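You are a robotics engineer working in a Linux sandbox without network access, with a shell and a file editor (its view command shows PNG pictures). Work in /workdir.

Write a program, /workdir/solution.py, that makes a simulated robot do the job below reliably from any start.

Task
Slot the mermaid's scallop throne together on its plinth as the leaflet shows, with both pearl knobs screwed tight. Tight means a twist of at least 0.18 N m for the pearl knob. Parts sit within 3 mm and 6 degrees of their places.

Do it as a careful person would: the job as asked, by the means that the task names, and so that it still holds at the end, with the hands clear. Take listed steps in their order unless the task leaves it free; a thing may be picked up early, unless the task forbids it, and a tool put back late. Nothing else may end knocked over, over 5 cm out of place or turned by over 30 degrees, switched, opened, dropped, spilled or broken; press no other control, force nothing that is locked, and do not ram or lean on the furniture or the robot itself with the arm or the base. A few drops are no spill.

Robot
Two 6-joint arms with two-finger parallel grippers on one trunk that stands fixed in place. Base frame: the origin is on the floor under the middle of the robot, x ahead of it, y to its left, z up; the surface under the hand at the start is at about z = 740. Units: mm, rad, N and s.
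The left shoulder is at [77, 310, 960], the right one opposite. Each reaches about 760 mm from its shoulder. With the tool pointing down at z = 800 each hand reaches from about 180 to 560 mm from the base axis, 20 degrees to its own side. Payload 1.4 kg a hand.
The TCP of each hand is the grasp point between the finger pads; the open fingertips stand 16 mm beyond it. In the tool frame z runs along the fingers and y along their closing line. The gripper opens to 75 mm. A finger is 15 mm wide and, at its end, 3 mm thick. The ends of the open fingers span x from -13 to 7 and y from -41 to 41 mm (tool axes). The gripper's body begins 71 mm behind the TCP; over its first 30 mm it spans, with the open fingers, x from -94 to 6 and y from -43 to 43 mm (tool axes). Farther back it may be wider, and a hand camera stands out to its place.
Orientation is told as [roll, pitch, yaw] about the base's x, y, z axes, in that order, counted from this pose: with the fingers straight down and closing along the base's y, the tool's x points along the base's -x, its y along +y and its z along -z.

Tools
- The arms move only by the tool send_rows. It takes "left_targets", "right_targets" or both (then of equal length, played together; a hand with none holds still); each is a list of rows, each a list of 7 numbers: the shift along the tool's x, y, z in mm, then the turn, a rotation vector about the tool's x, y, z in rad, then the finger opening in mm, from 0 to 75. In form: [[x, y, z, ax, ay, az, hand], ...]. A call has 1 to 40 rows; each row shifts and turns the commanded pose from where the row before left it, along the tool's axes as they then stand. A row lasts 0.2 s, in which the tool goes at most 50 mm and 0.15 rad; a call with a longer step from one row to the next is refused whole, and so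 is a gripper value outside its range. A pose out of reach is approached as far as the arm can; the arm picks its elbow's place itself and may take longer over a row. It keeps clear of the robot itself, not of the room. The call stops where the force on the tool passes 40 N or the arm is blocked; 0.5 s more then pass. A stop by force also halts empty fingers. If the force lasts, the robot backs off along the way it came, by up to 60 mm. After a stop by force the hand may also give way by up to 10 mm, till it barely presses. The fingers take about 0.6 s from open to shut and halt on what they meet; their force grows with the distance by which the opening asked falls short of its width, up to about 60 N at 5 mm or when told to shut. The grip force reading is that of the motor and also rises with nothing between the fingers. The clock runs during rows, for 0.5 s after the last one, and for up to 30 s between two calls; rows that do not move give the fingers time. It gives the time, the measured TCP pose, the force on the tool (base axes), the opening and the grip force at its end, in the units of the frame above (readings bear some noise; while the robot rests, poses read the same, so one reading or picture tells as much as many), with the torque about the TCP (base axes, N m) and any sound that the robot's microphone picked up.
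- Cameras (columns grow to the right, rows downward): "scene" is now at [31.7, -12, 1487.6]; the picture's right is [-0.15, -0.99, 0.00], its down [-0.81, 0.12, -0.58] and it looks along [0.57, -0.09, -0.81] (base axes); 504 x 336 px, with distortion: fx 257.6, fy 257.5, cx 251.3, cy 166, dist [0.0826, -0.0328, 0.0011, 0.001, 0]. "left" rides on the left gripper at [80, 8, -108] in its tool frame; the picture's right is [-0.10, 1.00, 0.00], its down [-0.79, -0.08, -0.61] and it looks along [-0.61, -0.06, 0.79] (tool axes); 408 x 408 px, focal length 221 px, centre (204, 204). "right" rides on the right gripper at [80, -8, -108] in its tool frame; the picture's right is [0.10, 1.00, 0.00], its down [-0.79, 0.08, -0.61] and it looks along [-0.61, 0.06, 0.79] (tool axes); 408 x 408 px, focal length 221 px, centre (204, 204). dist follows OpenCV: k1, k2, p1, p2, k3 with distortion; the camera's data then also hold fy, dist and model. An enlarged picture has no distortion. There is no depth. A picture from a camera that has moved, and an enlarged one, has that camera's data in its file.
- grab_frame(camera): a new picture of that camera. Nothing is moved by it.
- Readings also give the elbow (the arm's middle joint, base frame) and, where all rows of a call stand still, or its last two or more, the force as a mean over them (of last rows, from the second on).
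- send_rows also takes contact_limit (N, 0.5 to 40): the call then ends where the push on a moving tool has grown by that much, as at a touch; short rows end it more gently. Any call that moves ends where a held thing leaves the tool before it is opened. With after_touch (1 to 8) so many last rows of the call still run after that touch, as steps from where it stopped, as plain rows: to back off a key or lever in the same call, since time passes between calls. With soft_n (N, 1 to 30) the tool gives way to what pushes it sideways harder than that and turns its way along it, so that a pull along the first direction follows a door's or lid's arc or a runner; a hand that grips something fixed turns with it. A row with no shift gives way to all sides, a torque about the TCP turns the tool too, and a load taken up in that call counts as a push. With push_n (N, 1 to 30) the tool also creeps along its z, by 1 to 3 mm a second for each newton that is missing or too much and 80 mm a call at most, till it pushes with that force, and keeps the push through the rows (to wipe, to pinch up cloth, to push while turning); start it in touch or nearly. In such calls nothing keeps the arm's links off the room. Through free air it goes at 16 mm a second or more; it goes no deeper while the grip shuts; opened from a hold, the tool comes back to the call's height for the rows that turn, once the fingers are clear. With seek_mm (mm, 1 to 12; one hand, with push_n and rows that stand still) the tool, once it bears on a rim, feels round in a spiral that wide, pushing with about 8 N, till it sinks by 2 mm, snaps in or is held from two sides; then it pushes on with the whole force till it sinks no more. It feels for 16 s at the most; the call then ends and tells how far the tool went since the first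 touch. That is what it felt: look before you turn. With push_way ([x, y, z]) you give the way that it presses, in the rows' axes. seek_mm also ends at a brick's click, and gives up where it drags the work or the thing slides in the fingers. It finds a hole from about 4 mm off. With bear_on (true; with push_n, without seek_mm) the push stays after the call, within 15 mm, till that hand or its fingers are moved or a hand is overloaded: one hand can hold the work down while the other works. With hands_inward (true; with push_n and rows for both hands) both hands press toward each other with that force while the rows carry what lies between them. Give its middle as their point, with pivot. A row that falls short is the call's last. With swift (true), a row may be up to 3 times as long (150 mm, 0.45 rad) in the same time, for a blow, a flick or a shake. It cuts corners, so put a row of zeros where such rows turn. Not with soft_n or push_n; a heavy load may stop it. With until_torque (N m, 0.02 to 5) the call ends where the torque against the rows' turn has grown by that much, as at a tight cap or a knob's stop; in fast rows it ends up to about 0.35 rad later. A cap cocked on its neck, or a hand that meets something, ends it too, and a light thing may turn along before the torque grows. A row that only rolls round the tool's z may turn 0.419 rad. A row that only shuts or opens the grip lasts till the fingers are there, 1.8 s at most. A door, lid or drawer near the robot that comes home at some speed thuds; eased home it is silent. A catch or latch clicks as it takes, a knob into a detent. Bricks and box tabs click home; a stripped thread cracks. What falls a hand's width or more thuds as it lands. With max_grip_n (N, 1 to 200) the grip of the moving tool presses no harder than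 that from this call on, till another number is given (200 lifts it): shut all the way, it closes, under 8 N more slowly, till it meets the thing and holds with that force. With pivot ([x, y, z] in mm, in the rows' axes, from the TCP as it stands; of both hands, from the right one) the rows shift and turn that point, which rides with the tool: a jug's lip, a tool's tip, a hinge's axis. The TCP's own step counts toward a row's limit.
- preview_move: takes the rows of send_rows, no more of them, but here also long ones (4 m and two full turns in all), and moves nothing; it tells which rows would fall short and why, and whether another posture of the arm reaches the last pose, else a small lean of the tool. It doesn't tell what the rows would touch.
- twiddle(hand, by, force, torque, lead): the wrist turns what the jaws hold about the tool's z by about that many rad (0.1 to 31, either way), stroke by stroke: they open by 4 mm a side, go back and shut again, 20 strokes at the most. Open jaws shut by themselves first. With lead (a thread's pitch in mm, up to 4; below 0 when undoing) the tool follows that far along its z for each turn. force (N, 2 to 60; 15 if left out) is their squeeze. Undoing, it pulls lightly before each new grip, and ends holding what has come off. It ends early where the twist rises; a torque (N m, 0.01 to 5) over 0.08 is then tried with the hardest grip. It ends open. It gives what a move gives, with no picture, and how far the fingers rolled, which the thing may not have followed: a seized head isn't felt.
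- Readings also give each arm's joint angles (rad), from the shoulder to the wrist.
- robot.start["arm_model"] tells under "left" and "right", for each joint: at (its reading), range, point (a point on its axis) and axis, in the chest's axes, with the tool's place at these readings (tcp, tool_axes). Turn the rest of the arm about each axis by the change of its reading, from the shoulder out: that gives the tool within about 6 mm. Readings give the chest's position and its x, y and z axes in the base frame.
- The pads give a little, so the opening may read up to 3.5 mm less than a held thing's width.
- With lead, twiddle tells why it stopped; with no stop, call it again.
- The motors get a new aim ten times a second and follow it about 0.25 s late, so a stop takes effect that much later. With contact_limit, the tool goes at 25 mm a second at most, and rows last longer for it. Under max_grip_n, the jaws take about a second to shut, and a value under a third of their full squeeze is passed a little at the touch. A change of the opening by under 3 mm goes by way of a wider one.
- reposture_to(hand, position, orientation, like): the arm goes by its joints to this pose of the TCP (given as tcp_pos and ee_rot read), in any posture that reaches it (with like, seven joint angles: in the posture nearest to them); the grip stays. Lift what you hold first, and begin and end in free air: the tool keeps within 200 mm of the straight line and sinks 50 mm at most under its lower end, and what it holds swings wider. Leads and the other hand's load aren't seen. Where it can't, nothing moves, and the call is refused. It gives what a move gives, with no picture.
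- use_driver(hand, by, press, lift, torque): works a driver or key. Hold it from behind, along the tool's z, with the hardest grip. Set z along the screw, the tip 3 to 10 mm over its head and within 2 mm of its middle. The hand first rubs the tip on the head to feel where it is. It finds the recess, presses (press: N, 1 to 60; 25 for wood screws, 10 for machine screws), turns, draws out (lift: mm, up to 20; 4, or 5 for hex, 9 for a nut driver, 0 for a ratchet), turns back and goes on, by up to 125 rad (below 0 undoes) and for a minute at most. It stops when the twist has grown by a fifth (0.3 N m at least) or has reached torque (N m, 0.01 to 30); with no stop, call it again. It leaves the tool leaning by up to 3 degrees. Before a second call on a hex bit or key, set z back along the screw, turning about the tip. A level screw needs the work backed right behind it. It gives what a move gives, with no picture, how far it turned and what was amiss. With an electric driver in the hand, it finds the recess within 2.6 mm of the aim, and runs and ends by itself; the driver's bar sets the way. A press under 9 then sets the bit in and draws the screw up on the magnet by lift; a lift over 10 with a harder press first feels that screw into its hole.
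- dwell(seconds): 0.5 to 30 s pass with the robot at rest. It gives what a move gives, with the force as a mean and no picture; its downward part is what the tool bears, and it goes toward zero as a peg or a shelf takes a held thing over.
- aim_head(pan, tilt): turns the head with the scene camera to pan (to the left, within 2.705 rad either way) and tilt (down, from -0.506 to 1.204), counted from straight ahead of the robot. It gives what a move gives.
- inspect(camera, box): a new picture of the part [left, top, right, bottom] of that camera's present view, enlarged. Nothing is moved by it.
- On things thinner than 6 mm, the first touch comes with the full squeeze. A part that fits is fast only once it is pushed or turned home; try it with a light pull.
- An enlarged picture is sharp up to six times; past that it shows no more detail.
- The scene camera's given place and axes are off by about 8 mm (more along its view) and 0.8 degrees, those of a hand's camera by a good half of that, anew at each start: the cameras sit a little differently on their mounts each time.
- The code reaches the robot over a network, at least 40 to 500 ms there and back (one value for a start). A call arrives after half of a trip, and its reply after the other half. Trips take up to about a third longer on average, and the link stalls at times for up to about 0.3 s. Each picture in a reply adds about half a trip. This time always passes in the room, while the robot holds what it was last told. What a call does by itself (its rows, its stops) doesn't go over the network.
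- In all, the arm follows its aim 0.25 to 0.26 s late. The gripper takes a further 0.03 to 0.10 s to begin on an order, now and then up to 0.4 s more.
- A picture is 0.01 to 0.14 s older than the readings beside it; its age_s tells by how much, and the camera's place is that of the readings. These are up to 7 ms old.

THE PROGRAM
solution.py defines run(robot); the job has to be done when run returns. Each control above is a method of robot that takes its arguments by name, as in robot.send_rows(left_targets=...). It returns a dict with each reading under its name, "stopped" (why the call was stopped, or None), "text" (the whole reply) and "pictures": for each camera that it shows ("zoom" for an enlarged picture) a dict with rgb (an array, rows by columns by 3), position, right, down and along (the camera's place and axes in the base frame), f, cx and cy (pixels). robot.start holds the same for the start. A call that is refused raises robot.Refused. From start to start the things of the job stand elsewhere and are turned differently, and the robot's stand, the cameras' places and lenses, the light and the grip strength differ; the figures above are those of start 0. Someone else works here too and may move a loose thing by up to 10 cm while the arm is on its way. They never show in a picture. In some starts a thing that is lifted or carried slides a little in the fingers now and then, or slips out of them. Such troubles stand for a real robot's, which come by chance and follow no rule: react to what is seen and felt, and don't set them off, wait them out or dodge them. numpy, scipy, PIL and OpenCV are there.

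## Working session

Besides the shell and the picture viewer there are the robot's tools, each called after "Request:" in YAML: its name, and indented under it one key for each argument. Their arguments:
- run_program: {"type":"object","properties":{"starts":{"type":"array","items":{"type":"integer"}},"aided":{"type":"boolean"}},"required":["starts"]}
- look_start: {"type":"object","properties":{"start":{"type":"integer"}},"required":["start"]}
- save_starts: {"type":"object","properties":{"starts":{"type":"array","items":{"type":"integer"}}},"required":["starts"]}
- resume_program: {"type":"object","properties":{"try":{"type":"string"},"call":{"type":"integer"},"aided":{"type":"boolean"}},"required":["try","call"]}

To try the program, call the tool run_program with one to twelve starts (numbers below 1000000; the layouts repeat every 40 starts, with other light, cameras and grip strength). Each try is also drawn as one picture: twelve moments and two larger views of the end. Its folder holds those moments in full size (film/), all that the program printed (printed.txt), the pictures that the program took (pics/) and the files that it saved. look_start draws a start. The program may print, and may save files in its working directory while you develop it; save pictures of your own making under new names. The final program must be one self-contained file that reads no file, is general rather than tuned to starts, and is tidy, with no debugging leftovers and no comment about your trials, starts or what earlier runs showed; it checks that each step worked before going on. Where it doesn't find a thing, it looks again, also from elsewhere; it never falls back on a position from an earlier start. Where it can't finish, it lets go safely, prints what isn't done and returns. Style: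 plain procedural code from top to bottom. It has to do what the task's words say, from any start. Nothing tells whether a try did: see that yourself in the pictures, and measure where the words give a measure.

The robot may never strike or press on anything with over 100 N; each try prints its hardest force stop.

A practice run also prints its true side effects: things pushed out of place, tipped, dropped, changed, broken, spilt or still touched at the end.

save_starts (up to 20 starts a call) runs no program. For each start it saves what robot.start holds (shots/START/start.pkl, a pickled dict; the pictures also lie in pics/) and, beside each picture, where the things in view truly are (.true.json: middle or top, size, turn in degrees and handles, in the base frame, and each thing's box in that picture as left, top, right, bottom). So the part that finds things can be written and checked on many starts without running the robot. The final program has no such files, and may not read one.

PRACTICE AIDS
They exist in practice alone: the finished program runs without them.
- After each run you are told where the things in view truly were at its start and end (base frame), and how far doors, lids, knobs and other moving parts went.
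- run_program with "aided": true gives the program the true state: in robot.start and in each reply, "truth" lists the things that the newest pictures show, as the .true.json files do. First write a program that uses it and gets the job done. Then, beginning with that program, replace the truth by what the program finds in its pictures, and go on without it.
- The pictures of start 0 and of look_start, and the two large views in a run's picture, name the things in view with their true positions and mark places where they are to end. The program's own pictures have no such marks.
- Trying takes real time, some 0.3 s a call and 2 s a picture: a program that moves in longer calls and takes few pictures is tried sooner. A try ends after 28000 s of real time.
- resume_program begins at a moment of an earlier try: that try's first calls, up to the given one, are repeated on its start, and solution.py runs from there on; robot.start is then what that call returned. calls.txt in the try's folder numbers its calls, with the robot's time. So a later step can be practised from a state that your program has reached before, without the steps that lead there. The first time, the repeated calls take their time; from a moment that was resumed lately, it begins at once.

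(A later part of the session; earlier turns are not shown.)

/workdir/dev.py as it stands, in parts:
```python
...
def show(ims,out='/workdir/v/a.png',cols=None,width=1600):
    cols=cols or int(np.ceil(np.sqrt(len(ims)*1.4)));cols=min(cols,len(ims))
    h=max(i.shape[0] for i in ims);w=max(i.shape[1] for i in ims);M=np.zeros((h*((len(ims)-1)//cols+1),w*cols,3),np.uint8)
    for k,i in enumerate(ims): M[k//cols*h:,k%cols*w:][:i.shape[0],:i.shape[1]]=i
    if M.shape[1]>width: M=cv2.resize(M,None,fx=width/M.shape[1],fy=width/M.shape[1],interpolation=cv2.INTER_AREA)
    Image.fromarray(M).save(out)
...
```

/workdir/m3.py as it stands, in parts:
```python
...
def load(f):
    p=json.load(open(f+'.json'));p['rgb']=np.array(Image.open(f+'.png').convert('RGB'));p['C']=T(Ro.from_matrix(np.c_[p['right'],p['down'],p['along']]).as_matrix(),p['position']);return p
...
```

```bash
cd /workdir; cat src/e_world.py src/f_survey.py; cat dev.py exp.py; cat m11.py lay.py
```

```text
# ---------------------------------------------------------------- what is known of the room
# Each thing has a kind of shape and a pose on its holder: another thing, a hand, or None for the room.

THINGS = {}
ARMS = {}
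ROBOT = {}


class Trouble(Exception):
    """A step did not work."""


def read_pose(hand):
    reply = ROBOT['reply']
    return frame(*reply[hand + '_tcp_pos'], *np.degrees(reply[hand + '_ee_rot'])) @ DOWN


def error_likeness(hand, a, b):
    """How the errors of the tool's pose in two postures go together."""
    (joints_a, jacobian_a), (joints_b, jacobian_b) = a, b
    near = np.exp(-((joints_a - joints_b) ** 2).sum() / 2)
    return (jacobian_a @ jacobian_b.T * (.03 ** 2 + .012 ** 2 * near)
            + np.diag([8, 8, 4, .005, .005, .01]) ** 2 * (.5 + .5 * near))


def arm_error(hand, pose):
    """The step from a pose as read to the true pose, learned from the hand camera's sightings."""
    sightings = ARMS[hand]['sightings']
    if not sightings:
        return np.zeros(6)
    joints = solve(hand, pose)[0]
    here = joints, jacobian(hand, joints)
    learned = np.hstack([error_likeness(hand, here, posture) for posture, _ in sightings]) @ ARMS[hand]['weights']
    return learned + ARMS[hand]['rest'] * np.exp(-((joints - sightings[-1][0][0]) ** 2).sum() / .5)


def learn_error(hand, true_pose):
    arm, read = ARMS[hand], read_pose(hand)
    joints = solve(hand, read)[0]
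    arm['sightings'] = [old for old in arm['sightings'] if abs(old[0][0] - joints).max() > .08][-24:]
    arm['sightings'].append(((joints, jacobian(hand, joints)), between(read, true_pose)))
    postures, errors = zip(*arm['sightings'])
    noise = np.array([1.5, 1.5, 1, .005, .005, .006]) ** 2
    likeness = np.block([[error_likeness(hand, a, b) for b in postures] for a in postures])
    arm['weights'] = np.linalg.solve(likeness + np.diag(np.tile(noise, len(errors))), np.concatenate(errors))
    arm['rest'] = noise * arm['weights'][-6:]


def tool_pose(hand):
    read = read_pose(hand)
    return nudged(read, arm_error(hand, read))


def as_read(hand, pose):
    """What the readings will say with the tool truly at this pose."""
    read = pose
    for _ in range(3):
        read = nudged(pose, -arm_error(hand, read))
    return read


def place(name):
    if name is None or name in SIDES:
        return tool_pose(name) if name else np.eye(4)
    return place(THINGS[name]['on']) @ THINGS[name]['pose']


def put(name, pose, on):
    THINGS[name].update(on=on, pose=inv(place(on)) @ pose)


def family(name):
    """A thing and all that rests on it."""
    return [name] + [member for other, thing in THINGS.items() if thing['on'] == name for member in family(other)]


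def form_of(name):
    return SHAPES[THINGS[name]['kind']]


def joined(parts):
    """One shape from pairs of shape and pose."""
    return dict(edges=np.vstack([moved_edges(pose, form['edges']) for form, pose in parts]),
                planes=[moved_planes(pose, planes) for form, pose in parts for planes in form['planes']],
                solids=[carry(pose, solid) for form, pose in parts for solid in form['solids']])


def whole(name):
    return joined([(form_of(member), inv(place(name)) @ place(member)) for member in family(name)])


def block(x0, x1, y0, y1, z0, z1):
    return layers(oblong((x0 + x1) / 2, (y0 + y1) / 2, x1 - x0, y1 - y0), z0, z1)


def wire(solids, step=8.):
    """A shape from solids alone, with points along their sides."""
    return shape([rounded(solid, step) for solid in solids], solids)


FINGER = wire([np.vstack([block(-7, 7, -.5, 3.5, 16, 16), block(-31, 7, -.5, 8.5, -12, -12)]),
               np.vstack([block(-31, 7, 0, 8.5, -12, -12), block(-72, 7, 1, 24, -49, -49), block(-95, 7, 2, 25, -66, -66)])])
PALM = wire([block(-95, 7, -47, 47, -105, -65), block(-85, -3, -40, 40, -210, -105), block(-10, 102, -26, 26, -135, -92)], 12.)
FOREARM_SHAPE = wire([block(-40, 330, -45, 45, -40, 105)], 30.)
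UPPER_ARM_SHAPE = wire([block(-45, 45, -45, 45, 0, 310)], 30.)


def gripper(opening):
    mirror = np.diag([1., -1, 1, 1])
    return joined([(PALM, np.eye(4)), (FINGER, frame(y=opening / 2)), (FINGER, mirror @ frame(y=opening / 2))])


def blockers(skip=(), hands=tuple(SIDES)):
    """The planes of all known solids but those of the things to skip."""
    parts = [(form_of(name), place(name)) for name in THINGS if name not in skip]
    for hand in hands:
        poses = links(hand, solve(hand, read_pose(hand))[0])
        parts += [(gripper(ROBOT['reply'][hand + '_gripper_width']), tool_pose(hand)),
                  (UPPER_ARM_SHAPE, poses[1]), (FOREARM_SHAPE, poses[2])]
    return [moved_planes(pose, planes) for form, pose in parts for planes in form['planes']]


# ---------------------------------------------------------------- finding the things with the head camera

MAP_FAR, MAP_LEFT, MAP_SCALE, MAP_SIZE = 780., 520., 1.5, (820, 440)
ON_TABLE = (30, 30, .001, .001, .001, 10)
NEAR_TABLE = (30, 30, 8, .8, .8, 10)
FREE = (30, 30, 30, 5, 5, 8)


def camera_pose(picture):
    pose = frame(*picture['position'])
    pose[:3, :3] = Rotation.from_matrix(np.c_[picture['right'], picture['down'], picture['along']]).as_matrix()
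    return pose


def enlarged(camera, pose, lens, points, least):
    """A view by a camera at this pose of the part of its picture that holds the points."""
    size = np.array(lens['rgb'].shape[1::-1])
    pixels = project(dict(pose=pose, focal=lens['f'], centre=np.array([lens['cx'], lens['cy']])), points)[0].clip(0, size)
    half = size / 2 * np.clip((np.ptp(pixels, axis=0) / size).max(), least, .95)
    middle = ((pixels.min(0) + pixels.max(0)) / 2).clip(half, size - half)
    box = [int(round(value)) for value in (*(middle - half), *(middle + half))]
    picture = ROBOT['controls'].inspect(camera=camera, box=box)['pictures']['zoom']
    return make_view(picture['rgb'], pose, picture['f'], picture['cx'], picture['cy'])


def head_view(points):
    return enlarged('scene', ROBOT['head'], ROBOT['lens'], points, 1 / 6)


def surround(name, margin):
    """The corners of a box round a thing and all that rests on it."""
    points = np.vstack(whole(name)['solids'])
    return carry(place(name), block(*np.c_[points.min(0) - margin, points.max(0) + margin].ravel()))


def table_map():
    """A view of the table from straight above the head, pieced together from enlarged pictures."""
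    eye = ROBOT['head'][:3, 3]
    pose, focal = frame(*eye, roll=180, yaw=-90), (eye[2] - TABLE) / MAP_SCALE
    centre = np.array([MAP_LEFT - eye[1], MAP_FAR - eye[0]]) / MAP_SCALE
    image = np.zeros((*MAP_SIZE[::-1], 3), np.float32)
    for y in (-440, 280, -80):
        view = head_view(layers(oblong(430, y, 540, 420), TABLE))
        into, out_of = ([[f, 0, c[0]], [0, f, c[1]], [0, 0, 1]] for f, c in ((focal, centre), (view['focal'], view['centre'])))
        warp = into @ pose[:3, :3].T @ view['pose'][:3, :3] @ np.linalg.inv(out_of)
        cv2.warpPerspective(view['image'] / view['gain'], warp, MAP_SIZE, image, cv2.INTER_LINEAR, cv2.BORDER_TRANSPARENT)
    return dict(image=image * (130 / float(np.percentile(image, 75))), pose=pose, focal=focal, centre=centre)


def map_point(chart, pixel, height):
    """The point at this height over the table that a pixel of the map shows."""
    ray = chart['pose'][:3, :3] @ np.r_[(np.array(pixel) - chart['centre']) / chart['focal'], 1]
    return chart['pose'][:3, 3] + ray * (TABLE + height - chart['pose'][2, 3]) / ray[2]


def covered(chart, names, margin=0):
    """The map's pixels that these things hide."""
    mask = np.zeros(chart['image'].shape[:2], np.uint8)
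    for name in names:
        for solid in form_of(name)['solids']:
            cv2.fillConvexPoly(mask, cv2.convexHull(project(chart, carry(place(name), solid))[0].round().astype(np.int32)), 1)
    return cv2.dilate(mask, np.ones((2 * margin + 1,) * 2)) > 0


def bare_table(chart):
    """The map's pixels that show bare table: the smooth stretch of one tint next to the boards."""
    image = cv2.GaussianBlur(chart['image'], (0, 0), 1) + 5
    boards = covered(chart, [member for name in BOARDS for member in family(name)], 2)
    beside = (cv2.dilate(boards.astype(np.uint8), np.ones((41, 41))) > 0) & ~boards
    tint, light = image / image.mean(2, keepdims=True), np.log(image.mean(2))
    slope = np.hypot(cv2.Sobel(light, -1, 1, 0), cv2.Sobel(light, -1, 0, 1)) / 8
    plain = (abs(tint - np.median(tint[beside], 0)).max(2) < .06) & (slope < .025) & ~boards
    plain = cv2.morphologyEx((plain & (light > np.median(light[beside]) - .6)).astype(np.uint8), cv2.MORPH_OPEN, np.ones((5, 5)))
    count, labels = cv2.connectedComponents(plain, connectivity=4)
    return np.isin(labels, 1 + np.nonzero(np.bincount(labels[beside], minlength=count)[1:] > 300)[0])


def board_on_map(chart, name):
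    """The best match of a board's outline and holes anywhere on the map."""
    base, form = form_of(name), whole(name)
    turns = (0,) if name == 'seat' else (0, 180)
    trials = []
    for y in (-420, -80, 260):
        for yaw in range(0, 360 // len(turns), 5):
            pose = frame(430, y, TABLE, yaw=yaw)
            edges = seen_edges(chart, base, pose, [])
            trials.append((edges[edges[:, 2] < 25], pose))
    fits = [locate([chart], form, frame(*pose[:2, 3], TABLE, yaw=heading(pose) + turn), NEAR_TABLE, [[]])
            for pose in sweep(chart, trials, 180, 3, 8) for turn in turns]
    fits = sorted(fits, key=lambda fit: -fit[1][0])[:4]
    fits = [locate([chart], form, frame(*pose[:2, 3], TABLE, yaw=heading(pose)), NEAR_TABLE, [[]], 18, (-4, -2, 0, 2, 4))
            for pose, _, _ in fits]
    return max(fits, key=lambda fit: fit[1][0])


def cushion_on_map(chart):
    """The largest patch of deep red, if it's about the cushion's size."""
    red, green, blue = np.moveaxis(cv2.GaussianBlur(chart['image'], (0, 0), 1) + 3, 2, 0)
    mask = (red > 2.1 * green) & (blue > .85 * green) & (blue < .75 * red) & ~covered(chart, family('rib rack')[1:])
    patches = cv2.findContours(cv2.morphologyEx(mask.astype(np.uint8), cv2.MORPH_OPEN, np.ones((5, 5))),
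                               cv2.RETR_EXTERNAL, cv2.CHAIN_APPROX_NONE)[0]
    patch = max(patches, key=cv2.contourArea, default=None)
    if patch is None or not 2800 < cv2.contourArea(patch) * MAP_SCALE ** 2 < 7000:
        return None
    moments = cv2.moments(patch)
    middle = map_point(chart, (moments['m10'] / moments['m00'], moments['m01'] / moments['m00']), 9)
    yaw = -90 - np.degrees(np.arctan2(2 * moments['mu11'], moments['mu20'] - moments['mu02'])) / 2
    return frame(*middle[:2], TABLE, yaw=yaw)


def knobs_on_map(chart):
    """Round white patches of a knob's size with bare table round them, the clearest first."""
    light = np.log(chart['image'].min(2) + 5)
    bare = bare_table(chart)
    boards = covered(chart, [member for name in BOARDS for member in family(name)])
    glow = cv2.GaussianBlur(light, (0, 0), 4) - cv2.GaussianBlur(light, (0, 0), 9)
    rows, columns = np.nonzero((glow == cv2.dilate(glow, np.ones((15, 15)))) & (glow > .015) & ~boards)
    found = []
    for row, column in zip(rows, columns):
        inner, outer = ((np.array(ring(row, column, radius, 24)).astype(int).clip(0, np.array(bare.shape) - 1)).T for radius in (4, 22))
        if bare[tuple(outer)].mean() < .25 or light[tuple(inner)].max() < np.median(light[tuple(outer)][bare[tuple(outer)]]):
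            continue
        guess = frame(*map_point(chart, (column, row), 16)[:2], TABLE)
        pose, share, _ = locate([chart], SHAPES['knob'], guess, (5, 5, .001, .001, .001, .001), [[]], 6)
        found.append((share[0] * bare[tuple(outer)].mean() ** .5 * min(glow[row, column], .1), pose))
    return sorted(found, key=lambda knob: -knob[0])


BOARDS = ('plinth', 'seat', 'plate rack', 'rib rack')
"""dev helper: load src pieces into one namespace"""
import glob,pickle,os
os.environ.setdefault('OMP_NUM_THREADS','1')
_src=''.join(open(f).read() for f in sorted(glob.glob('/workdir/src/[a-y]_*.py')))
exec(compile(_src,'/workdir/_all.py','exec'),globals())
open('/workdir/_all.py','w').write(_src)
from PIL import Image
np.set_printoptions(precision=2,suppress=True,linewidth=200)
def show(ims,out='/workdir/v/a.png',cols=None,width=1600):
    cols=cols or int(np.ceil(np.sqrt(len(ims)*1.4)));cols=min(cols,len(ims))
    h=max(i.shape[0] for i in ims);w=max(i.shape[1] for i in ims);M=np.zeros((h*((len(ims)-1)//cols+1),w*cols,3),np.uint8)
    for k,i in enumerate(ims): M[k//cols*h:,k%cols*w:][:i.shape[0],:i.shape[1]]=i
    if M.shape[1]>width: M=cv2.resize(M,None,fx=width/M.shape[1],fy=width/M.shape[1],interpolation=cv2.INTER_AREA)
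    Image.fromarray(M).save(out)
def draw(view,items,k=1.5,text=''):
    im=cv2.resize((view['image']*1.3).clip(0,255).astype(np.uint8),None,fx=k,fy=k,interpolation=cv2.INTER_CUBIC)
    for j,(edges,pose) in enumerate(items):
        if len(edges)==0: continue
        u,_,_,ok=edge_pixels(view,edges,pose)
        for x,y in ((u[ok]+.5)*k).astype(int): im[y,x]=im[y,x-1]=[(255,0,0),(0,255,0),(0,255,255),(255,255,0)][j%4]
    cv2.putText(im,text,(3,14),0,.5,(255,255,0))
    return im
def pose_of(p):
    M=frame(*p['position']);M[:3,:3]=Rotation.from_matrix(np.c_[p['right'],p['down'],p['along']]).as_matrix();return M
def view_of(p): return make_view(p['rgb'],pose_of(p),p['f'],p['cx'],p['cy'])
def deg6(M):
    s=to_step(M);s[3:]=np.degrees(s[3:]);return s
from kin import *
import pickle
np.set_printoptions(precision=2,suppress=True,linewidth=200)
S={}
LOG=[]
def init(robot):
    S['robot']=robot;S['r']=robot.start
    for h in ('left','right'):
        S[h]=pose(robot.start,h);S[h+'g']=robot.start[h+'_gripper_width'] if robot.start[h+'_gripper_width']<74 else 75
def rows_to(A,B,g,step=30,turn=0.12,n=None):
    w=Ro.from_matrix(A[:3,:3].T@B[:3,:3]).as_rotvec()
    n=n or int(max(1,np.ceil(np.linalg.norm(B[:3,3]-A[:3,3])/step),np.ceil(np.linalg.norm(w)/turn)))
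    rows=[];P=A
    for i in range(1,n+1):
        Q=T(A[:3,:3]@Ro.from_rotvec(w*i/n).as_matrix(),A[:3,3]+(B[:3,3]-A[:3,3])*i/n)
        D=inv(P)@Q;P=Q
        rows.append([*map(float,D[:3,3]),*map(float,Ro.from_matrix(D[:3,:3]).as_rotvec()),float(g)])
    return rows
def err(h,M=None):
    M=S[h] if M is None else M
    P=pose(S['r'],h)
    return np.r_[P[:3,3]-M[:3,3],np.degrees(Ro.from_matrix(P[:3,:3]@M[:3,:3].T).as_rotvec())]
def extra(r):
    return [l for l in r['text'].split('\n') if not l.startswith(('left_','right_','chest','head','time_s')) and 'joints allow' not in l]
def move(h,M,g=None,step=30,turn=0.12,n=None,quiet=False,**k):
    if g is not None: S[h+'g']=g
    rows=rows_to(S[h],M,S[h+'g'],step,turn,n)
    for i in range(0,len(rows),40):
        r=S['robot'].send_rows(**{h+'_targets':rows[i:i+40]},**k)
    S['r']=r;S[h]=M.copy()
    LOG.append(('move',h,M,{a:b for a,b in r.items() if a!='pictures'}))
    if not quiet: print(r['time_s'],h,M[:3,3],'err',err(h),'F',r[h+'_wrist_force'],r[h+'_gripper_width'],r['stopped'],extra(r))
    return r
def down(p,yaw=0,pitch=0,roll=0):
    return T(rz(np.radians(yaw))@ry(np.radians(pitch))@rx(np.radians(roll))@DOWN,p)
def snap(cam,box=None,tag=''):
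    r=S['robot'].grab_frame(camera=cam) if box is None else S['robot'].inspect(camera=cam,box=[int(b) for b in box])
    LOG.append(('pic',cam,tag,r,{h:joints(S['r'],h) for h in SG},{h:pose(S['r'],h) for h in SG}))
    return r
def box_at(cam,p,half):
    h=cam
    C=pose(S['r'],h)@CAM[h]
    v=inv(C)@np.r_[p,1]
    u=np.clip(204+221.2*v[:2]/v[2],half,408-half)
    return [u[0]-half,u[1]-half,u[0]+half,u[1]+half]
def _cam(s):
    R=np.array([[0.098*s,-0.787,-0.609],[0.995,0.0775*s,0.0595*s],[0,-0.612,0.791]])
    return T(Ro.from_matrix(R).as_matrix(),(79.7,-7.7*s,-107.9))
CAM={h:_cam(SG[h]) for h in SG}
def save(): pickle.dump(LOG,open('log.pkl','wb'))
def truth(r=None):
    D={}
    for t in (r or S['r'])['truth']: D.setdefault(t['name'],[]).append(t)
    return D
KP=np.array([80,80,80,10,10,10.])
def loaded(h,M,F,tau=(0,0,0),p=None):
    q=ik(h,M)[0]
    return fk(h,q+jac(h,q,p).T@np.r_[np.array(F)/1000,tau]/KP)
def axes(z,y,p):
    z=np.array(z,float);z/=np.linalg.norm(z);y=np.array(y,float);y-=z*(y@z);y/=np.linalg.norm(y)
    return T(np.c_[np.cross(y,z),y,z],p)
def scene_at(p,half,tag=''):
    c=snap('scene')['pictures']['scene'] if 'sc' not in S else S['sc']
    S['sc']=c
    d=np.array(p)-c['position'];u=np.array([d@c['right'],d@c['down']])/(d@c['along'])*c['f']+(c['cx'],c['cy'])
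    return snap('scene',[u[0]-1.5*half,u[1]-half,u[0]+1.5*half,u[1]+half],tag)
from dev import *
import time,lay,sys
def stock():
    THINGS.clear()
    for n in('plinth','seat','rib rack','plate rack','cushion'):THINGS[n]=dict(kind=n,on=None,pose=frame())
    for n,y in zip(('rail 1','rail 2','panel 1','panel 2'),ROWS):THINGS[n]=dict(kind=n[:-2],on='plate rack',pose=frame(0,y,8))
    for n,x,y in(('purple 1',-75,-63),('orange 1',-75,-21),('pink 1',-75,21),('orange 2',-75,63),('yellow 1',25,-63),('purple 2',25,21),('yellow 2',25,63)):
        THINGS[n]=dict(kind=n[:-2],on='rib rack',pose=frame(x,y,22.3,pitch=0 if 'pink' in n else 2))
import dev
def chart_of(s):
    L=pickle.load(open(f'/workdir/runs/012_start{s}/log.pkl','rb'));P=[list(e[3]['pictures'].values())[0] for e in L if e[0]=='pic']
    ROBOT['head']=camera_pose(P[0]);Q=[P[1],P[3],P[2]];dev.head_view=lambda pts:view_of(Q.pop(0))
    print('raw',[np.percentile(p['rgb'],(50,75,99)) for p in P[1:]])
    return table_map()
if __name__=='__main__':
  stock();ims=[]
  for s in range(10):
    v=chart_of(s);L=lay.layout(s);L['rib rack']=L['ribs'];L['plate rack']=L['rack'];items=[];t=time.time()
    for n in BOARDS:
        X,sh,_=board_on_map(v,n);tr=L[n];THINGS[n]['pose']=X
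        print(s,n,sh,(X-tr)[:3,3],round(wrap(heading(X)-heading(tr)),1),end=' | ')
        items.append((seen_edges(v,whole(n),X,[]),X))
    X=cushion_on_map(v);print('\n cushion',(X-L['cushion'])[:2,3],heading(X)-heading(L['cushion']))
    K=knobs_on_map(v);print(' knobs',[(round(float(k[0]),3),round(min(np.linalg.norm((k[1]-t)[:2,3]) for t in L['knobs']))) for k in K[:5]],time.time()-t)
    items+=[(seen_edges(v,SHAPES['knob'],k[1],[]),k[1]) for k in K[:2]]
    im=draw(v,items,1);im[bare_table(v),1]=200;ims.append(im)
  show([ims[i] for i in(0,2,3,5,7,8)],cols=2)
from kin import *
import json
def layout(s):
    D={}
    for c in ('scene','right','left'):
        for t in json.load(open(f'/workdir/shots/{s}/pics/000_{c}.true.json'))['things']:
            L=D.setdefault(t['name'].split()[0] if 'rib' in t['name'] else t['name'].split()[-1],[])
            if not any(u['centre']==t['centre'] for u in L): L.append(t)
    P=lambda t,o=(0,0,0):T(rz(np.radians(t['yaw'])),(*t['centre'][:2],740))@T(p=o)
    return dict(plinth=P(D['plinth'][0]),ribs=P(D['pink'][0],(75,-21,0)),seat=P(D['seat'][0]),cushion=P(D['cushion'][0]),rack=P(min(D['panel'],key=lambda t:t['centre'][0]),(0,-21,0)),knobs=[P(t) for t in D['knob']])
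HEAD=dict(p=(0,93.2),y=(23.9,84.6),o=(35.7,64.1),u=(32.9,39.9))
```

View /workdir/start0/pics/000_scene.png

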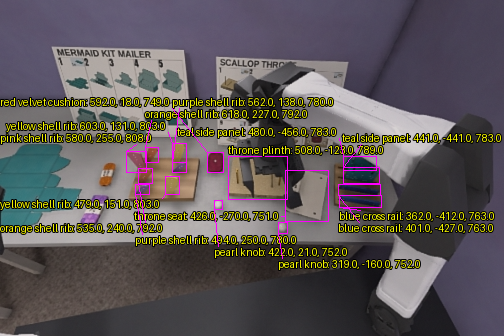

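```bash
cd /workdir; cat kin.py; cat solution.py; ls runs/005_start0/pics runs/008_start17 runs/008_start17/pics shots/0 shots/0/pics; python3 -c "
import json
d=json.load(open('shots/0/pics/000_scene.true.json'))
print({k:v for k,v in d.items() if k!='things'})
for t in d['things']: print(t)
"
```

```text
import numpy as np
from scipy.spatial.transform import Rotation as Ro
def rx(a): c,s=np.cos(a),np.sin(a); return np.array([[1,0,0],[0,c,-s],[0,s,c]])
def ry(a): c,s=np.cos(a),np.sin(a); return np.array([[c,0,s],[0,1,0],[-s,0,c]])
def rz(a): c,s=np.cos(a),np.sin(a); return np.array([[c,-s,0],[s,c,0],[0,0,1]])
DOWN=np.diag([-1.,1,-1])
def T(R=np.eye(3),p=(0,0,0)):
    M=np.eye(4);M[:3,:3]=R;M[:3,3]=p;return M
def inv(M):
    return T(M[:3,:3].T,-M[:3,:3].T@M[:3,3])
SG={'right':1,'left':-1}
LO=np.array([-2.583,-1.536,0.035,-1.536,0.035,-2.059]);HI=np.array([3.019,2.059,3.054,1.536,3.107,2.059])
TOOL=T(np.array([[0,0,1],[0,1,0],[-1,0,0.]]),(166.3,0,-44))
def frames(h,q):
    s=SG[h]
    F=[T(rz(s*q[0]),(60,-300*s,960))]
    F.append(F[-1]@T(ry(q[1]),(20,0,0)))
    F.append(F[-1]@T(ry(q[2]-np.pi/2),(0,0,264)))
    F.append(F[-1]@T(ry(q[3]),(245,0,60)))
    F.append(F[-1]@T(rz(-s*(q[4]-np.pi/2)),(74,0,0)))
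    F.append(F[-1]@T(rx(s*q[5])))
    F.append(F[-1]@TOOL)
    return F
def fk(h,q): return frames(h,q)[-1]
def ik(h,M):
    s=SG[h]
    W=M@inv(TOOL)
    d=W[:3,3]-(60,-300*s,960)
    a=np.arctan2(d[1],d[0])
    R=rz(-a)@W[:3,:3]
    ph=np.arctan2(-R[2,0],R[0,0]); b=np.arcsin(np.clip(R[1,0],-1,1))
    X=(ry(ph)@rz(b)).T@R
    c=np.arctan2(X[2,1],X[1,1])
    r=np.hypot(d[0],d[1])-20-74*np.cos(ph); z=d[2]+74*np.sin(ph)
    L=np.hypot(r,z);L2=np.hypot(245,60)
    ce=np.clip((L*L-264**2-L2**2)/(2*264*L2),-1,1)
    e=np.arccos(ce)
    q2=np.arctan2(r,z)-np.arctan2(L2*np.sin(e),264+L2*np.cos(e))
    q3=e+np.arctan2(60,245)
    q4=ph-q2-q3+np.pi/2
    return np.array([s*a,q2,q3,q4,np.pi/2-s*b,s*c]),264+L2-L
def margin(h,M):
    q,sl=ik(h,M)
    return sl,min((q-LO).min(),(HI-q).min())
def pose(r,h):
    return T(Ro.from_euler('xyz',r[h+'_ee_rot']).as_matrix()@DOWN,r[h+'_tcp_pos'])
def joints(r,h):
    return np.delete(np.array(r[h+'_joint angles']),2)
AX=lambda h:[(2,SG[h]),(1,1),(1,1),(1,1),(2,-SG[h]),(0,SG[h])]
def jac(h,q,p=None):
    F=frames(h,q);p=F[-1][:3,3] if p is None else p
    return np.array([np.r_[np.cross(f[:3,k]*s,p-f[:3,3]),f[:3,k]*s] for f,(k,s) in zip(F,AX(h))]).T
import sys;sys.path.append('/workdir')
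from exp import *
def run(robot):
    init(robot)
    for h in SG: move(h,down((300,-330*SG[h],1120),0,-35),step=45,turn=.14,quiet=True)
    robot.aim_head(pan=-.15,tilt=1.)
    snap('scene')
    c=LOG[-1][3]['pictures']['scene'];S['sc']=c
    print({k:v for k,v in c.items() if k!='rgb'})
    for y in(-400,-80,240): scene_at((420,y,750),c['f']*.3)
    save()
runs/005_start0/pics:
000_left.json
000_left.png
000_right.json
000_right.png
000_scene.json
000_scene.png
002_right.json
002_right.png
003_zoom.json
003_zoom.png
004_zoom.json
004_zoom.png
005_zoom.json
005_zoom.png
006_zoom.json
006_zoom.png
008_right.json
008_right.png
009_zoom.json
009_zoom.png
010_zoom.json
010_zoom.png
011_zoom.json
011_zoom.png
013_zoom.json
013_zoom.png
015_right.json
015_right.png
016_zoom.json
016_zoom.png
017_zoom.json
017_zoom.png
018_zoom.json
018_zoom.png
019_zoom.json
019_zoom.png
021_right.json
021_right.png
023_zoom.json
023_zoom.png
026_right.json
026_right.png
027_zoom.json
027_zoom.png
028_zoom.json
028_zoom.png
029_zoom.json
029_zoom.png
030_zoom.json
030_zoom.png
033_right.json
033_right.png
034_zoom.json
034_zoom.png
037_right.json
037_right.png
038_zoom.json
038_zoom.png
039_zoom.json
039_zoom.png
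040_zoom.json
040_zoom.png
041_zoom.json
041_zoom.png
045_left.json
045_left.png
046_zoom.json
046_zoom.png
048_left.json
048_left.png
049_zoom.json
049_zoom.png
050_zoom.json
050_zoom.png
051_zoom.json
051_zoom.png
052_zoom.json
052_zoom.png

runs/008_start17:
calls.txt
film
film.png
log.pkl
pics
printed.txt
solution.py

runs/008_start17/pics:
000_left.json
000_left.png
000_right.json
000_right.png
000_scene.json
000_scene.png
005_left.json
005_left.png
006_zoom.json
006_zoom.png
009_zoom.json
009_zoom.png
012_zoom.json
012_zoom.png
016_scene.json
016_scene.png
017_zoom.json
017_zoom.png
024_left.json
024_left.png
025_zoom.json
025_zoom.png
029_zoom.json
029_zoom.png
031_zoom.json
031_zoom.png
035_scene.json
035_scene.png
036_zoom.json
036_zoom.png
044_left.json
044_left.png
045_zoom.json
045_zoom.png
048_zoom.json
048_zoom.png
051_zoom.json
051_zoom.png
055_scene.json
055_scene.png
056_zoom.json
056_zoom.png
064_left.json
064_left.png
065_zoom.json
065_zoom.png
068_zoom.json
068_zoom.png
071_zoom.json
071_zoom.png
075_scene.json
075_scene.png
076_zoom.json
076_zoom.png
082_scene.json
082_scene.png
086_right.json
086_right.png
087_zoom.json
087_zoom.png
090_zoom.json
090_zoom.png
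093_zoom.json
093_zoom.png
097_scene.json
097_scene.png
098_zoom.json
098_zoom.png
107_right.json
107_right.png
108_zoom.json
108_zoom.png
111_zoom.json
111_zoom.png
113_zoom.json
113_zoom.png
117_scene.json
117_scene.png
118_zoom.json
118_zoom.png
126_right.json
126_right.png
127_zoom.json
127_zoom.png
131_zoom.json
131_zoom.png
133_zoom.json
133_zoom.png
137_scene.json
137_scene.png
138_zoom.json
138_zoom.png
140_left.json
140_left.png
141_zoom.json
141_zoom.png
149_scene.json
149_scene.png

shots/0:
pics
start.pkl

shots/0/pics:
000_left.json
000_left.png
000_left.true.json
000_right.json
000_right.png
000_right.true.json
000_scene.json
000_scene.png
000_scene.true.json
{'time_s': 0.0}
{'name': 'throne plinth', 'centre': [508.0, -123.0, 789.0], 'size': [190.0, 150.0, 97.0], 'yaw': -102.0, 'tilt': 0, 'foot_top_z': [740.0, 837.0], 'box': [228, 156, 287, 199]}
{'name': 'teal side panel', 'centre': [441.0, -441.0, 783.0], 'size': [90.0, 6.0, 70.0], 'yaw': -110.0, 'tilt': 0, 'foot_top_z': [748.0, 818.0], 'box': [343, 167, 379, 183]}
{'name': 'blue cross rail', 'centre': [362.0, -412.0, 763.0], 'size': [116.0, 6.0, 30.0], 'yaw': -110.0, 'tilt': 0, 'foot_top_z': [748.0, 778.0], 'box': [339, 195, 381, 207]}
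{'name': 'teal side panel', 'centre': [480.0, -456.0, 783.0], 'size': [90.0, 6.0, 70.0], 'yaw': -110.0, 'tilt': 0, 'foot_top_z': [748.0, 818.0], 'box': [343, 156, 376, 170]}
{'name': 'blue cross rail', 'centre': [401.0, -427.0, 763.0], 'size': [116.0, 6.0, 30.0], 'yaw': -110.0, 'tilt': 0, 'foot_top_z': [748.0, 778.0], 'box': [338, 184, 380, 195]}
{'name': 'throne seat', 'centre': [426.0, -270.0, 751.0], 'size': [170.0, 110.0, 23.0], 'yaw': -26.0, 'tilt': 0, 'foot_top_z': [740.0, 763.0], 'box': [285, 170, 328, 221]}
{'name': 'pink shell rib', 'centre': [580.0, 255.0, 808.0], 'size': [41.0, 6.0, 124.0], 'yaw': -99.0, 'tilt': 0, 'foot_top_z': [746.0, 869.0], 'box': [126, 151, 146, 172]}
{'name': 'yellow shell rib', 'centre': [603.0, 131.0, 803.0], 'size': [51.0, 6.0, 115.0], 'yaw': -99.0, 'tilt': 2, 'foot_top_z': [744.0, 861.0], 'box': [172, 143, 186, 162]}
{'name': 'yellow shell rib', 'centre': [479.0, 151.0, 803.0], 'size': [51.0, 6.0, 115.0], 'yaw': -99.0, 'tilt': 2, 'foot_top_z': [744.0, 861.0], 'box': [165, 176, 179, 194]}
{'name': 'orange shell rib', 'centre': [535.0, 240.0, 792.0], 'size': [59.0, 6.0, 94.0], 'yaw': -99.0, 'tilt': 2, 'foot_top_z': [744.0, 840.0], 'box': [138, 168, 152, 183]}
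{'name': 'orange shell rib', 'centre': [618.0, 227.0, 792.0], 'size': [59.0, 6.0, 94.0], 'yaw': -99.0, 'tilt': 2, 'foot_top_z': [744.0, 840.0], 'box': [145, 147, 158, 162]}
{'name': 'purple shell rib', 'centre': [562.0, 138.0, 780.0], 'size': [54.0, 6.0, 68.0], 'yaw': -99.0, 'tilt': 2, 'foot_top_z': [744.0, 815.0], 'box': [172, 162, 186, 172]}
{'name': 'purple shell rib', 'centre': [494.0, 250.0, 780.0], 'size': [54.0, 6.0, 68.0], 'yaw': -99.0, 'tilt': 2, 'foot_top_z': [744.0, 815.0], 'box': [135, 184, 149, 194]}
{'name': 'red velvet cushion', 'centre': [592.0, 18.0, 749.0], 'size': [84.0, 54.0, 18.0], 'yaw': -7.0, 'tilt': 0, 'foot_top_z': [740.0, 758.0], 'box': [207, 152, 223, 172]}
{'name': 'pearl knob', 'centre': [422.0, 21.0, 752.0], 'size': [27.0, 27.0, 24.0], 'yaw': 107.0, 'tilt': 0, 'foot_top_z': [740.0, 764.0], 'box': [214, 200, 222, 209]}
{'name': 'pearl knob', 'centre': [319.0, -160.0, 752.0], 'size': [27.0, 27.0, 24.0], 'yaw': 179.0, 'tilt': 0, 'foot_top_z': [740.0, 764.0], 'box': [278, 222, 287, 233]}
```

```bash
cd /workdir; python3 -c "
from dev import *
ims=[np.array(Image.open(f'runs/005_start0/pics/{n}.png').convert('RGB')) for n in ('003_zoom','004_zoom','008_right','015_right','026_right','045_left')]
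show(ims,cols=3)
"; cat runs/008_start17/solution.py | head -60; cat runs/010_start0/solution.py; cat m8.py
```

```text
import sys;sys.path.append('/workdir')
from exp import *
def rep(*names):
    r=snap('scene')
    for t in r['truth']:
        if any(n in t['name'] for n in names): print('   ',t['name'],t['centre'],t['yaw'],t['tilt'],t['foot_top_z'])
def run(robot):
    init(robot)
    D=truth()
    robot.aim_head(pan=0,tilt=1.05)
    move('right',down((260,-380,950)))
    h='left'
    for name,k,off in (('pink shell rib',0,0),('yellow shell rib',1,6),('orange shell rib',0,12),('purple shell rib',1,15)):
        t=sorted(D[name],key=lambda t:-t['centre'][0])[-1]
        p=np.array([*t['centre'][:2],t['foot_top_z'][1]-4])+rz(np.radians(t['yaw']))@(off,0,0)
        M=down(p,t['yaw'])
        move(h,T(p=(0,0,70))@M,g=28);snap(h,tag='pre');snap(h,(84,84,324,324),'pre')
        move(h,M,step=15);move(h,M,g=0);snap(h,(104,104,304,304),'grip')
        move(h,T(p=(0,0,100))@M,step=10);snap(h,(104,104,304,304),'held')
        p=np.array([330,60,960]);v=p-(30,0,1480);v=v/np.linalg.norm(v)
        A=axes(np.cross(v,np.cross((0,-1,0),v)),v,p)
        if margin(h,A)[1]<0: A=A@T(rz(np.pi))
        print(ik(h,A))
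        move(h,down(p,-90));move(h,A)
        S.pop('sc',0);scene_at(p+(0,-40,0),30,'show')
        B=down((300+0,150-45*len([e for e in LOG if e[0]=='pic' and e[2]=='show']),740+t['size'][2]-2),-90)
        move(h,down(p,-90));move(h,B);move(h,B,g=50);move(h,T(p=(0,0,150))@B)
    rep('rib')
    move(h,down((260,400,1000)))
    h='right'
    for name in ('teal side panel','blue cross rail','pearl knob'):
        t=sorted(D[name],key=lambda t:-t['centre'][0])[0]
        if 'knob' in name: t=sorted(D[name],key=lambda t:t['centre'][1])[0]
        p=np.array([*t['centre'][:2],t['foot_top_z'][1]+(3 if 'rail' in name else -1)])
        M=down(p,t['yaw']+180 if 'knob' not in name else 0)
        move(h,T(p=(0,0,70))@M,g=28 if 'knob' not in name else 60);snap(h,tag='pre');snap(h,(84,84,324,324),'pre')
        move(h,M,step=15);move(h,M,g=0);snap(h,(104,104,304,304),'grip')
        move(h,T(p=(0,0,100))@M,step=10);snap(h,(104,104,304,304),'held')
        p=np.array([330,-60,960]);v=p-(30,0,1480);v=v/np.linalg.norm(v)
        A=axes(np.cross(v,np.cross((0,1,0),v)),v,p)
        if margin(h,A)[1]<0: A=A@T(rz(np.pi))
        move(h,down(p,90));move(h,A)
        S.pop('sc',0);scene_at(p+(0,20,0),40,'show')
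        if 'knob' in name:
            move('left',down((330,130,880),-90,-50));snap('left',tag='under');snap('left',box_at('left',p,40),'under');move('left',down((260,400,1000)))
        move(h,down(p,90));move(h,T(p=(0,0,100))@M);move(h,M,step=10);move(h,M,g=28 if 'knob' not in name else 60);move(h,T(p=(0,0,100))@M)
    rep('panel','rail','knob')
    save()
import sys;sys.path.append('/workdir')
from exp import *
DB=np.array([2.5,10,10,10,5,5])*1e-3
def play(h,Ms,g=None,**k):
    if g is not None:S[h+'g']=g
    rows=[];P=S[h]
    for M in Ms: rows+=rows_to(P,M,S[h+'g'],49,.14);P=M
    S['r']=S['robot'].send_rows(**{h+'_targets':rows},**k);S[h]=P
    return S['r']
def dith(h,M,A,n,rep,sg=(1,1,-1,1,1,1)):
    q=ik(h,M)[0]
    return [fk(h,q+DB*sg*A*(1-i/n)*(-1)**i) for i in range(n) for _ in range(rep)]+[M]
def rep(*names):
    r=snap('scene')
    for t in r['truth']:
        if any(n in t['name'] for n in names): print('   ',t['name'],t['centre'],t['yaw'],t['tilt'],t['foot_top_z'])
def run(robot):
    init(robot);rng=np.random.default_rng(0)
    h='right'
    M0=down((400,-20,920),-85)
    move(h,M0)
    for name,f in dict(plain=lambda M:[M],a=lambda M:dith(h,M,1.5,8,1),b=lambda M:dith(h,M,3,12,1),c=lambda M:dith(h,M,1.5,8,2),d=lambda M:dith(h,M,1.5,8,1,(1,1,1,1,1,1)),e=lambda M:dith(h,M,1.2,16,1)).items():
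        E=[];Q=[]
        for i in range(8):
            M=T(p=rng.normal(0,3,3))@M0
            play(h,f(M));E.append(err(h));Q.append((ik(h,pose(S['r'],h))[0]-ik(h,M)[0])*1000)
        print(name,'mean',np.mean(E,0),'std',np.std(E,0),'q',np.mean(Q,0),np.std(Q,0))
    print('descent')
    for d in(0,1):
      M=M0.copy()
      for i in range(14):
        M=T(p=(0,0,-1.5))@M;play(h,dith(h,M,1.0,4,1) if d else [M]);print(err(h),S['r']['right_wrist_force'])
    move(h,down((260,-400,1000)))
    h='left'
    P=T(rz(np.radians(-102)),(508,-123,740))
    M=down((P@(-68,-35,62,1))[:3],-39,-25)
    move(h,T(p=(0,0,90))@M,g=45);move(h,M,step=15);snap(h);move(h,M,g=0);snap(h)
    for k in range(1,8):
        move(h,T(p=np.array((-24,20,0))*k)@M,step=5);rep('plinth','knob','seat')
    M=pose(S['r'],h);move(h,M);move(h,M,g=45);move(h,T(p=(0,0,90))@M)
    rep('plinth')
    save()
from dev import *
from scipy.optimize import least_squares
P=np.array([(-45,40,-30),(-30,39,-14),(-18,38,0),(-8,37.5,12),(-2,37.5,16),(4,39.3,14.5),(6,40.5,8),(6,42.5,0),(6,45,-12),(6,48,-20),(6,53,-33),(6,60,-50)],float)
def model(P):
    E=[]
    for s in(-1,1):
        Q=P*(1,s,1)
        for k,(a,b) in enumerate(zip(Q,Q[1:])):
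            if s>0:a,b=b,a
            E.append(edge(a,b,(1,0,0),(1,0,0),RIM,np.linalg.norm(a-b)/(3 if k in(3,4) else 5)))
    return np.vstack(E)
V=[]
for s in range(20):
    st=pickle.load(open(f'shots/{s}/start.pkl','rb'))
    for h in('left','right'):
        p=st['pictures'][h];g=1 if h=='right' else -1
        V.append(make_view(p['rgb'],frame(79.6,-7.9*g,-107.9,-37.75,0,90-5.6*g),p['f'],p['cx'],p['cy']))
SP=(8,8,8,.5,.5,.5)
for it in range(6):
    form=dict(edges=model(P),planes=[])
    R=[locate([v],form,np.eye(4),SP,[[]],12,(0,),(-12,-6,0,6,12)) for v in V];X=[r[0] for r in R]
    D=np.array([deg6(x) for x in X]);print(np.mean([r[1] for r in R]),np.min([r[1] for r in R]),D.mean(0),D.std(0),D[::2].mean(0),D[1::2].mean(0))
    obs=[]
    for v,x in zip(V,X):
        u,n,_,_=edge_pixels(v,form['edges'],x);t=edge_offsets(v,u,n,form['edges'][:,12],4);ok=np.isfinite(t);obs.append((ok,u[ok]+t[ok,None]*n[ok],n[ok]))
    m=D.mean(0)*(1,0,1,0,1,0);M=from_step(np.r_[m[:3],np.radians(m[3:])])
    def res(p):
        E=model(P+p.reshape(-1,3))[:,:3]
        return np.concatenate([((project(v,carry(x,E[ok]))[0]-u)*n).sum(1) for v,x,(ok,u,n) in zip(V,X,obs)]+[p*np.tile((.5,.5,.5),len(P))])
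    P=P+least_squares(res,np.zeros(P.size),loss='soft_l1',f_scale=.5).x.reshape(-1,3)
    P=np.vstack([carry(M,P)])
print(P.round(1).tolist())
form=dict(edges=model(P),planes=[])
ims=[]
for v in V:
    x,sh,sp=locate([v],form,np.eye(4),SP,[[]],12,(0,),(-12,-6,0,6,12));print(deg6(x),sh,sp)
    ims.append(draw(v,[(form['edges'],x)],3,'%.2f'%sh[0])[460:900,200:1060])
show(ims[:12],cols=3)
```

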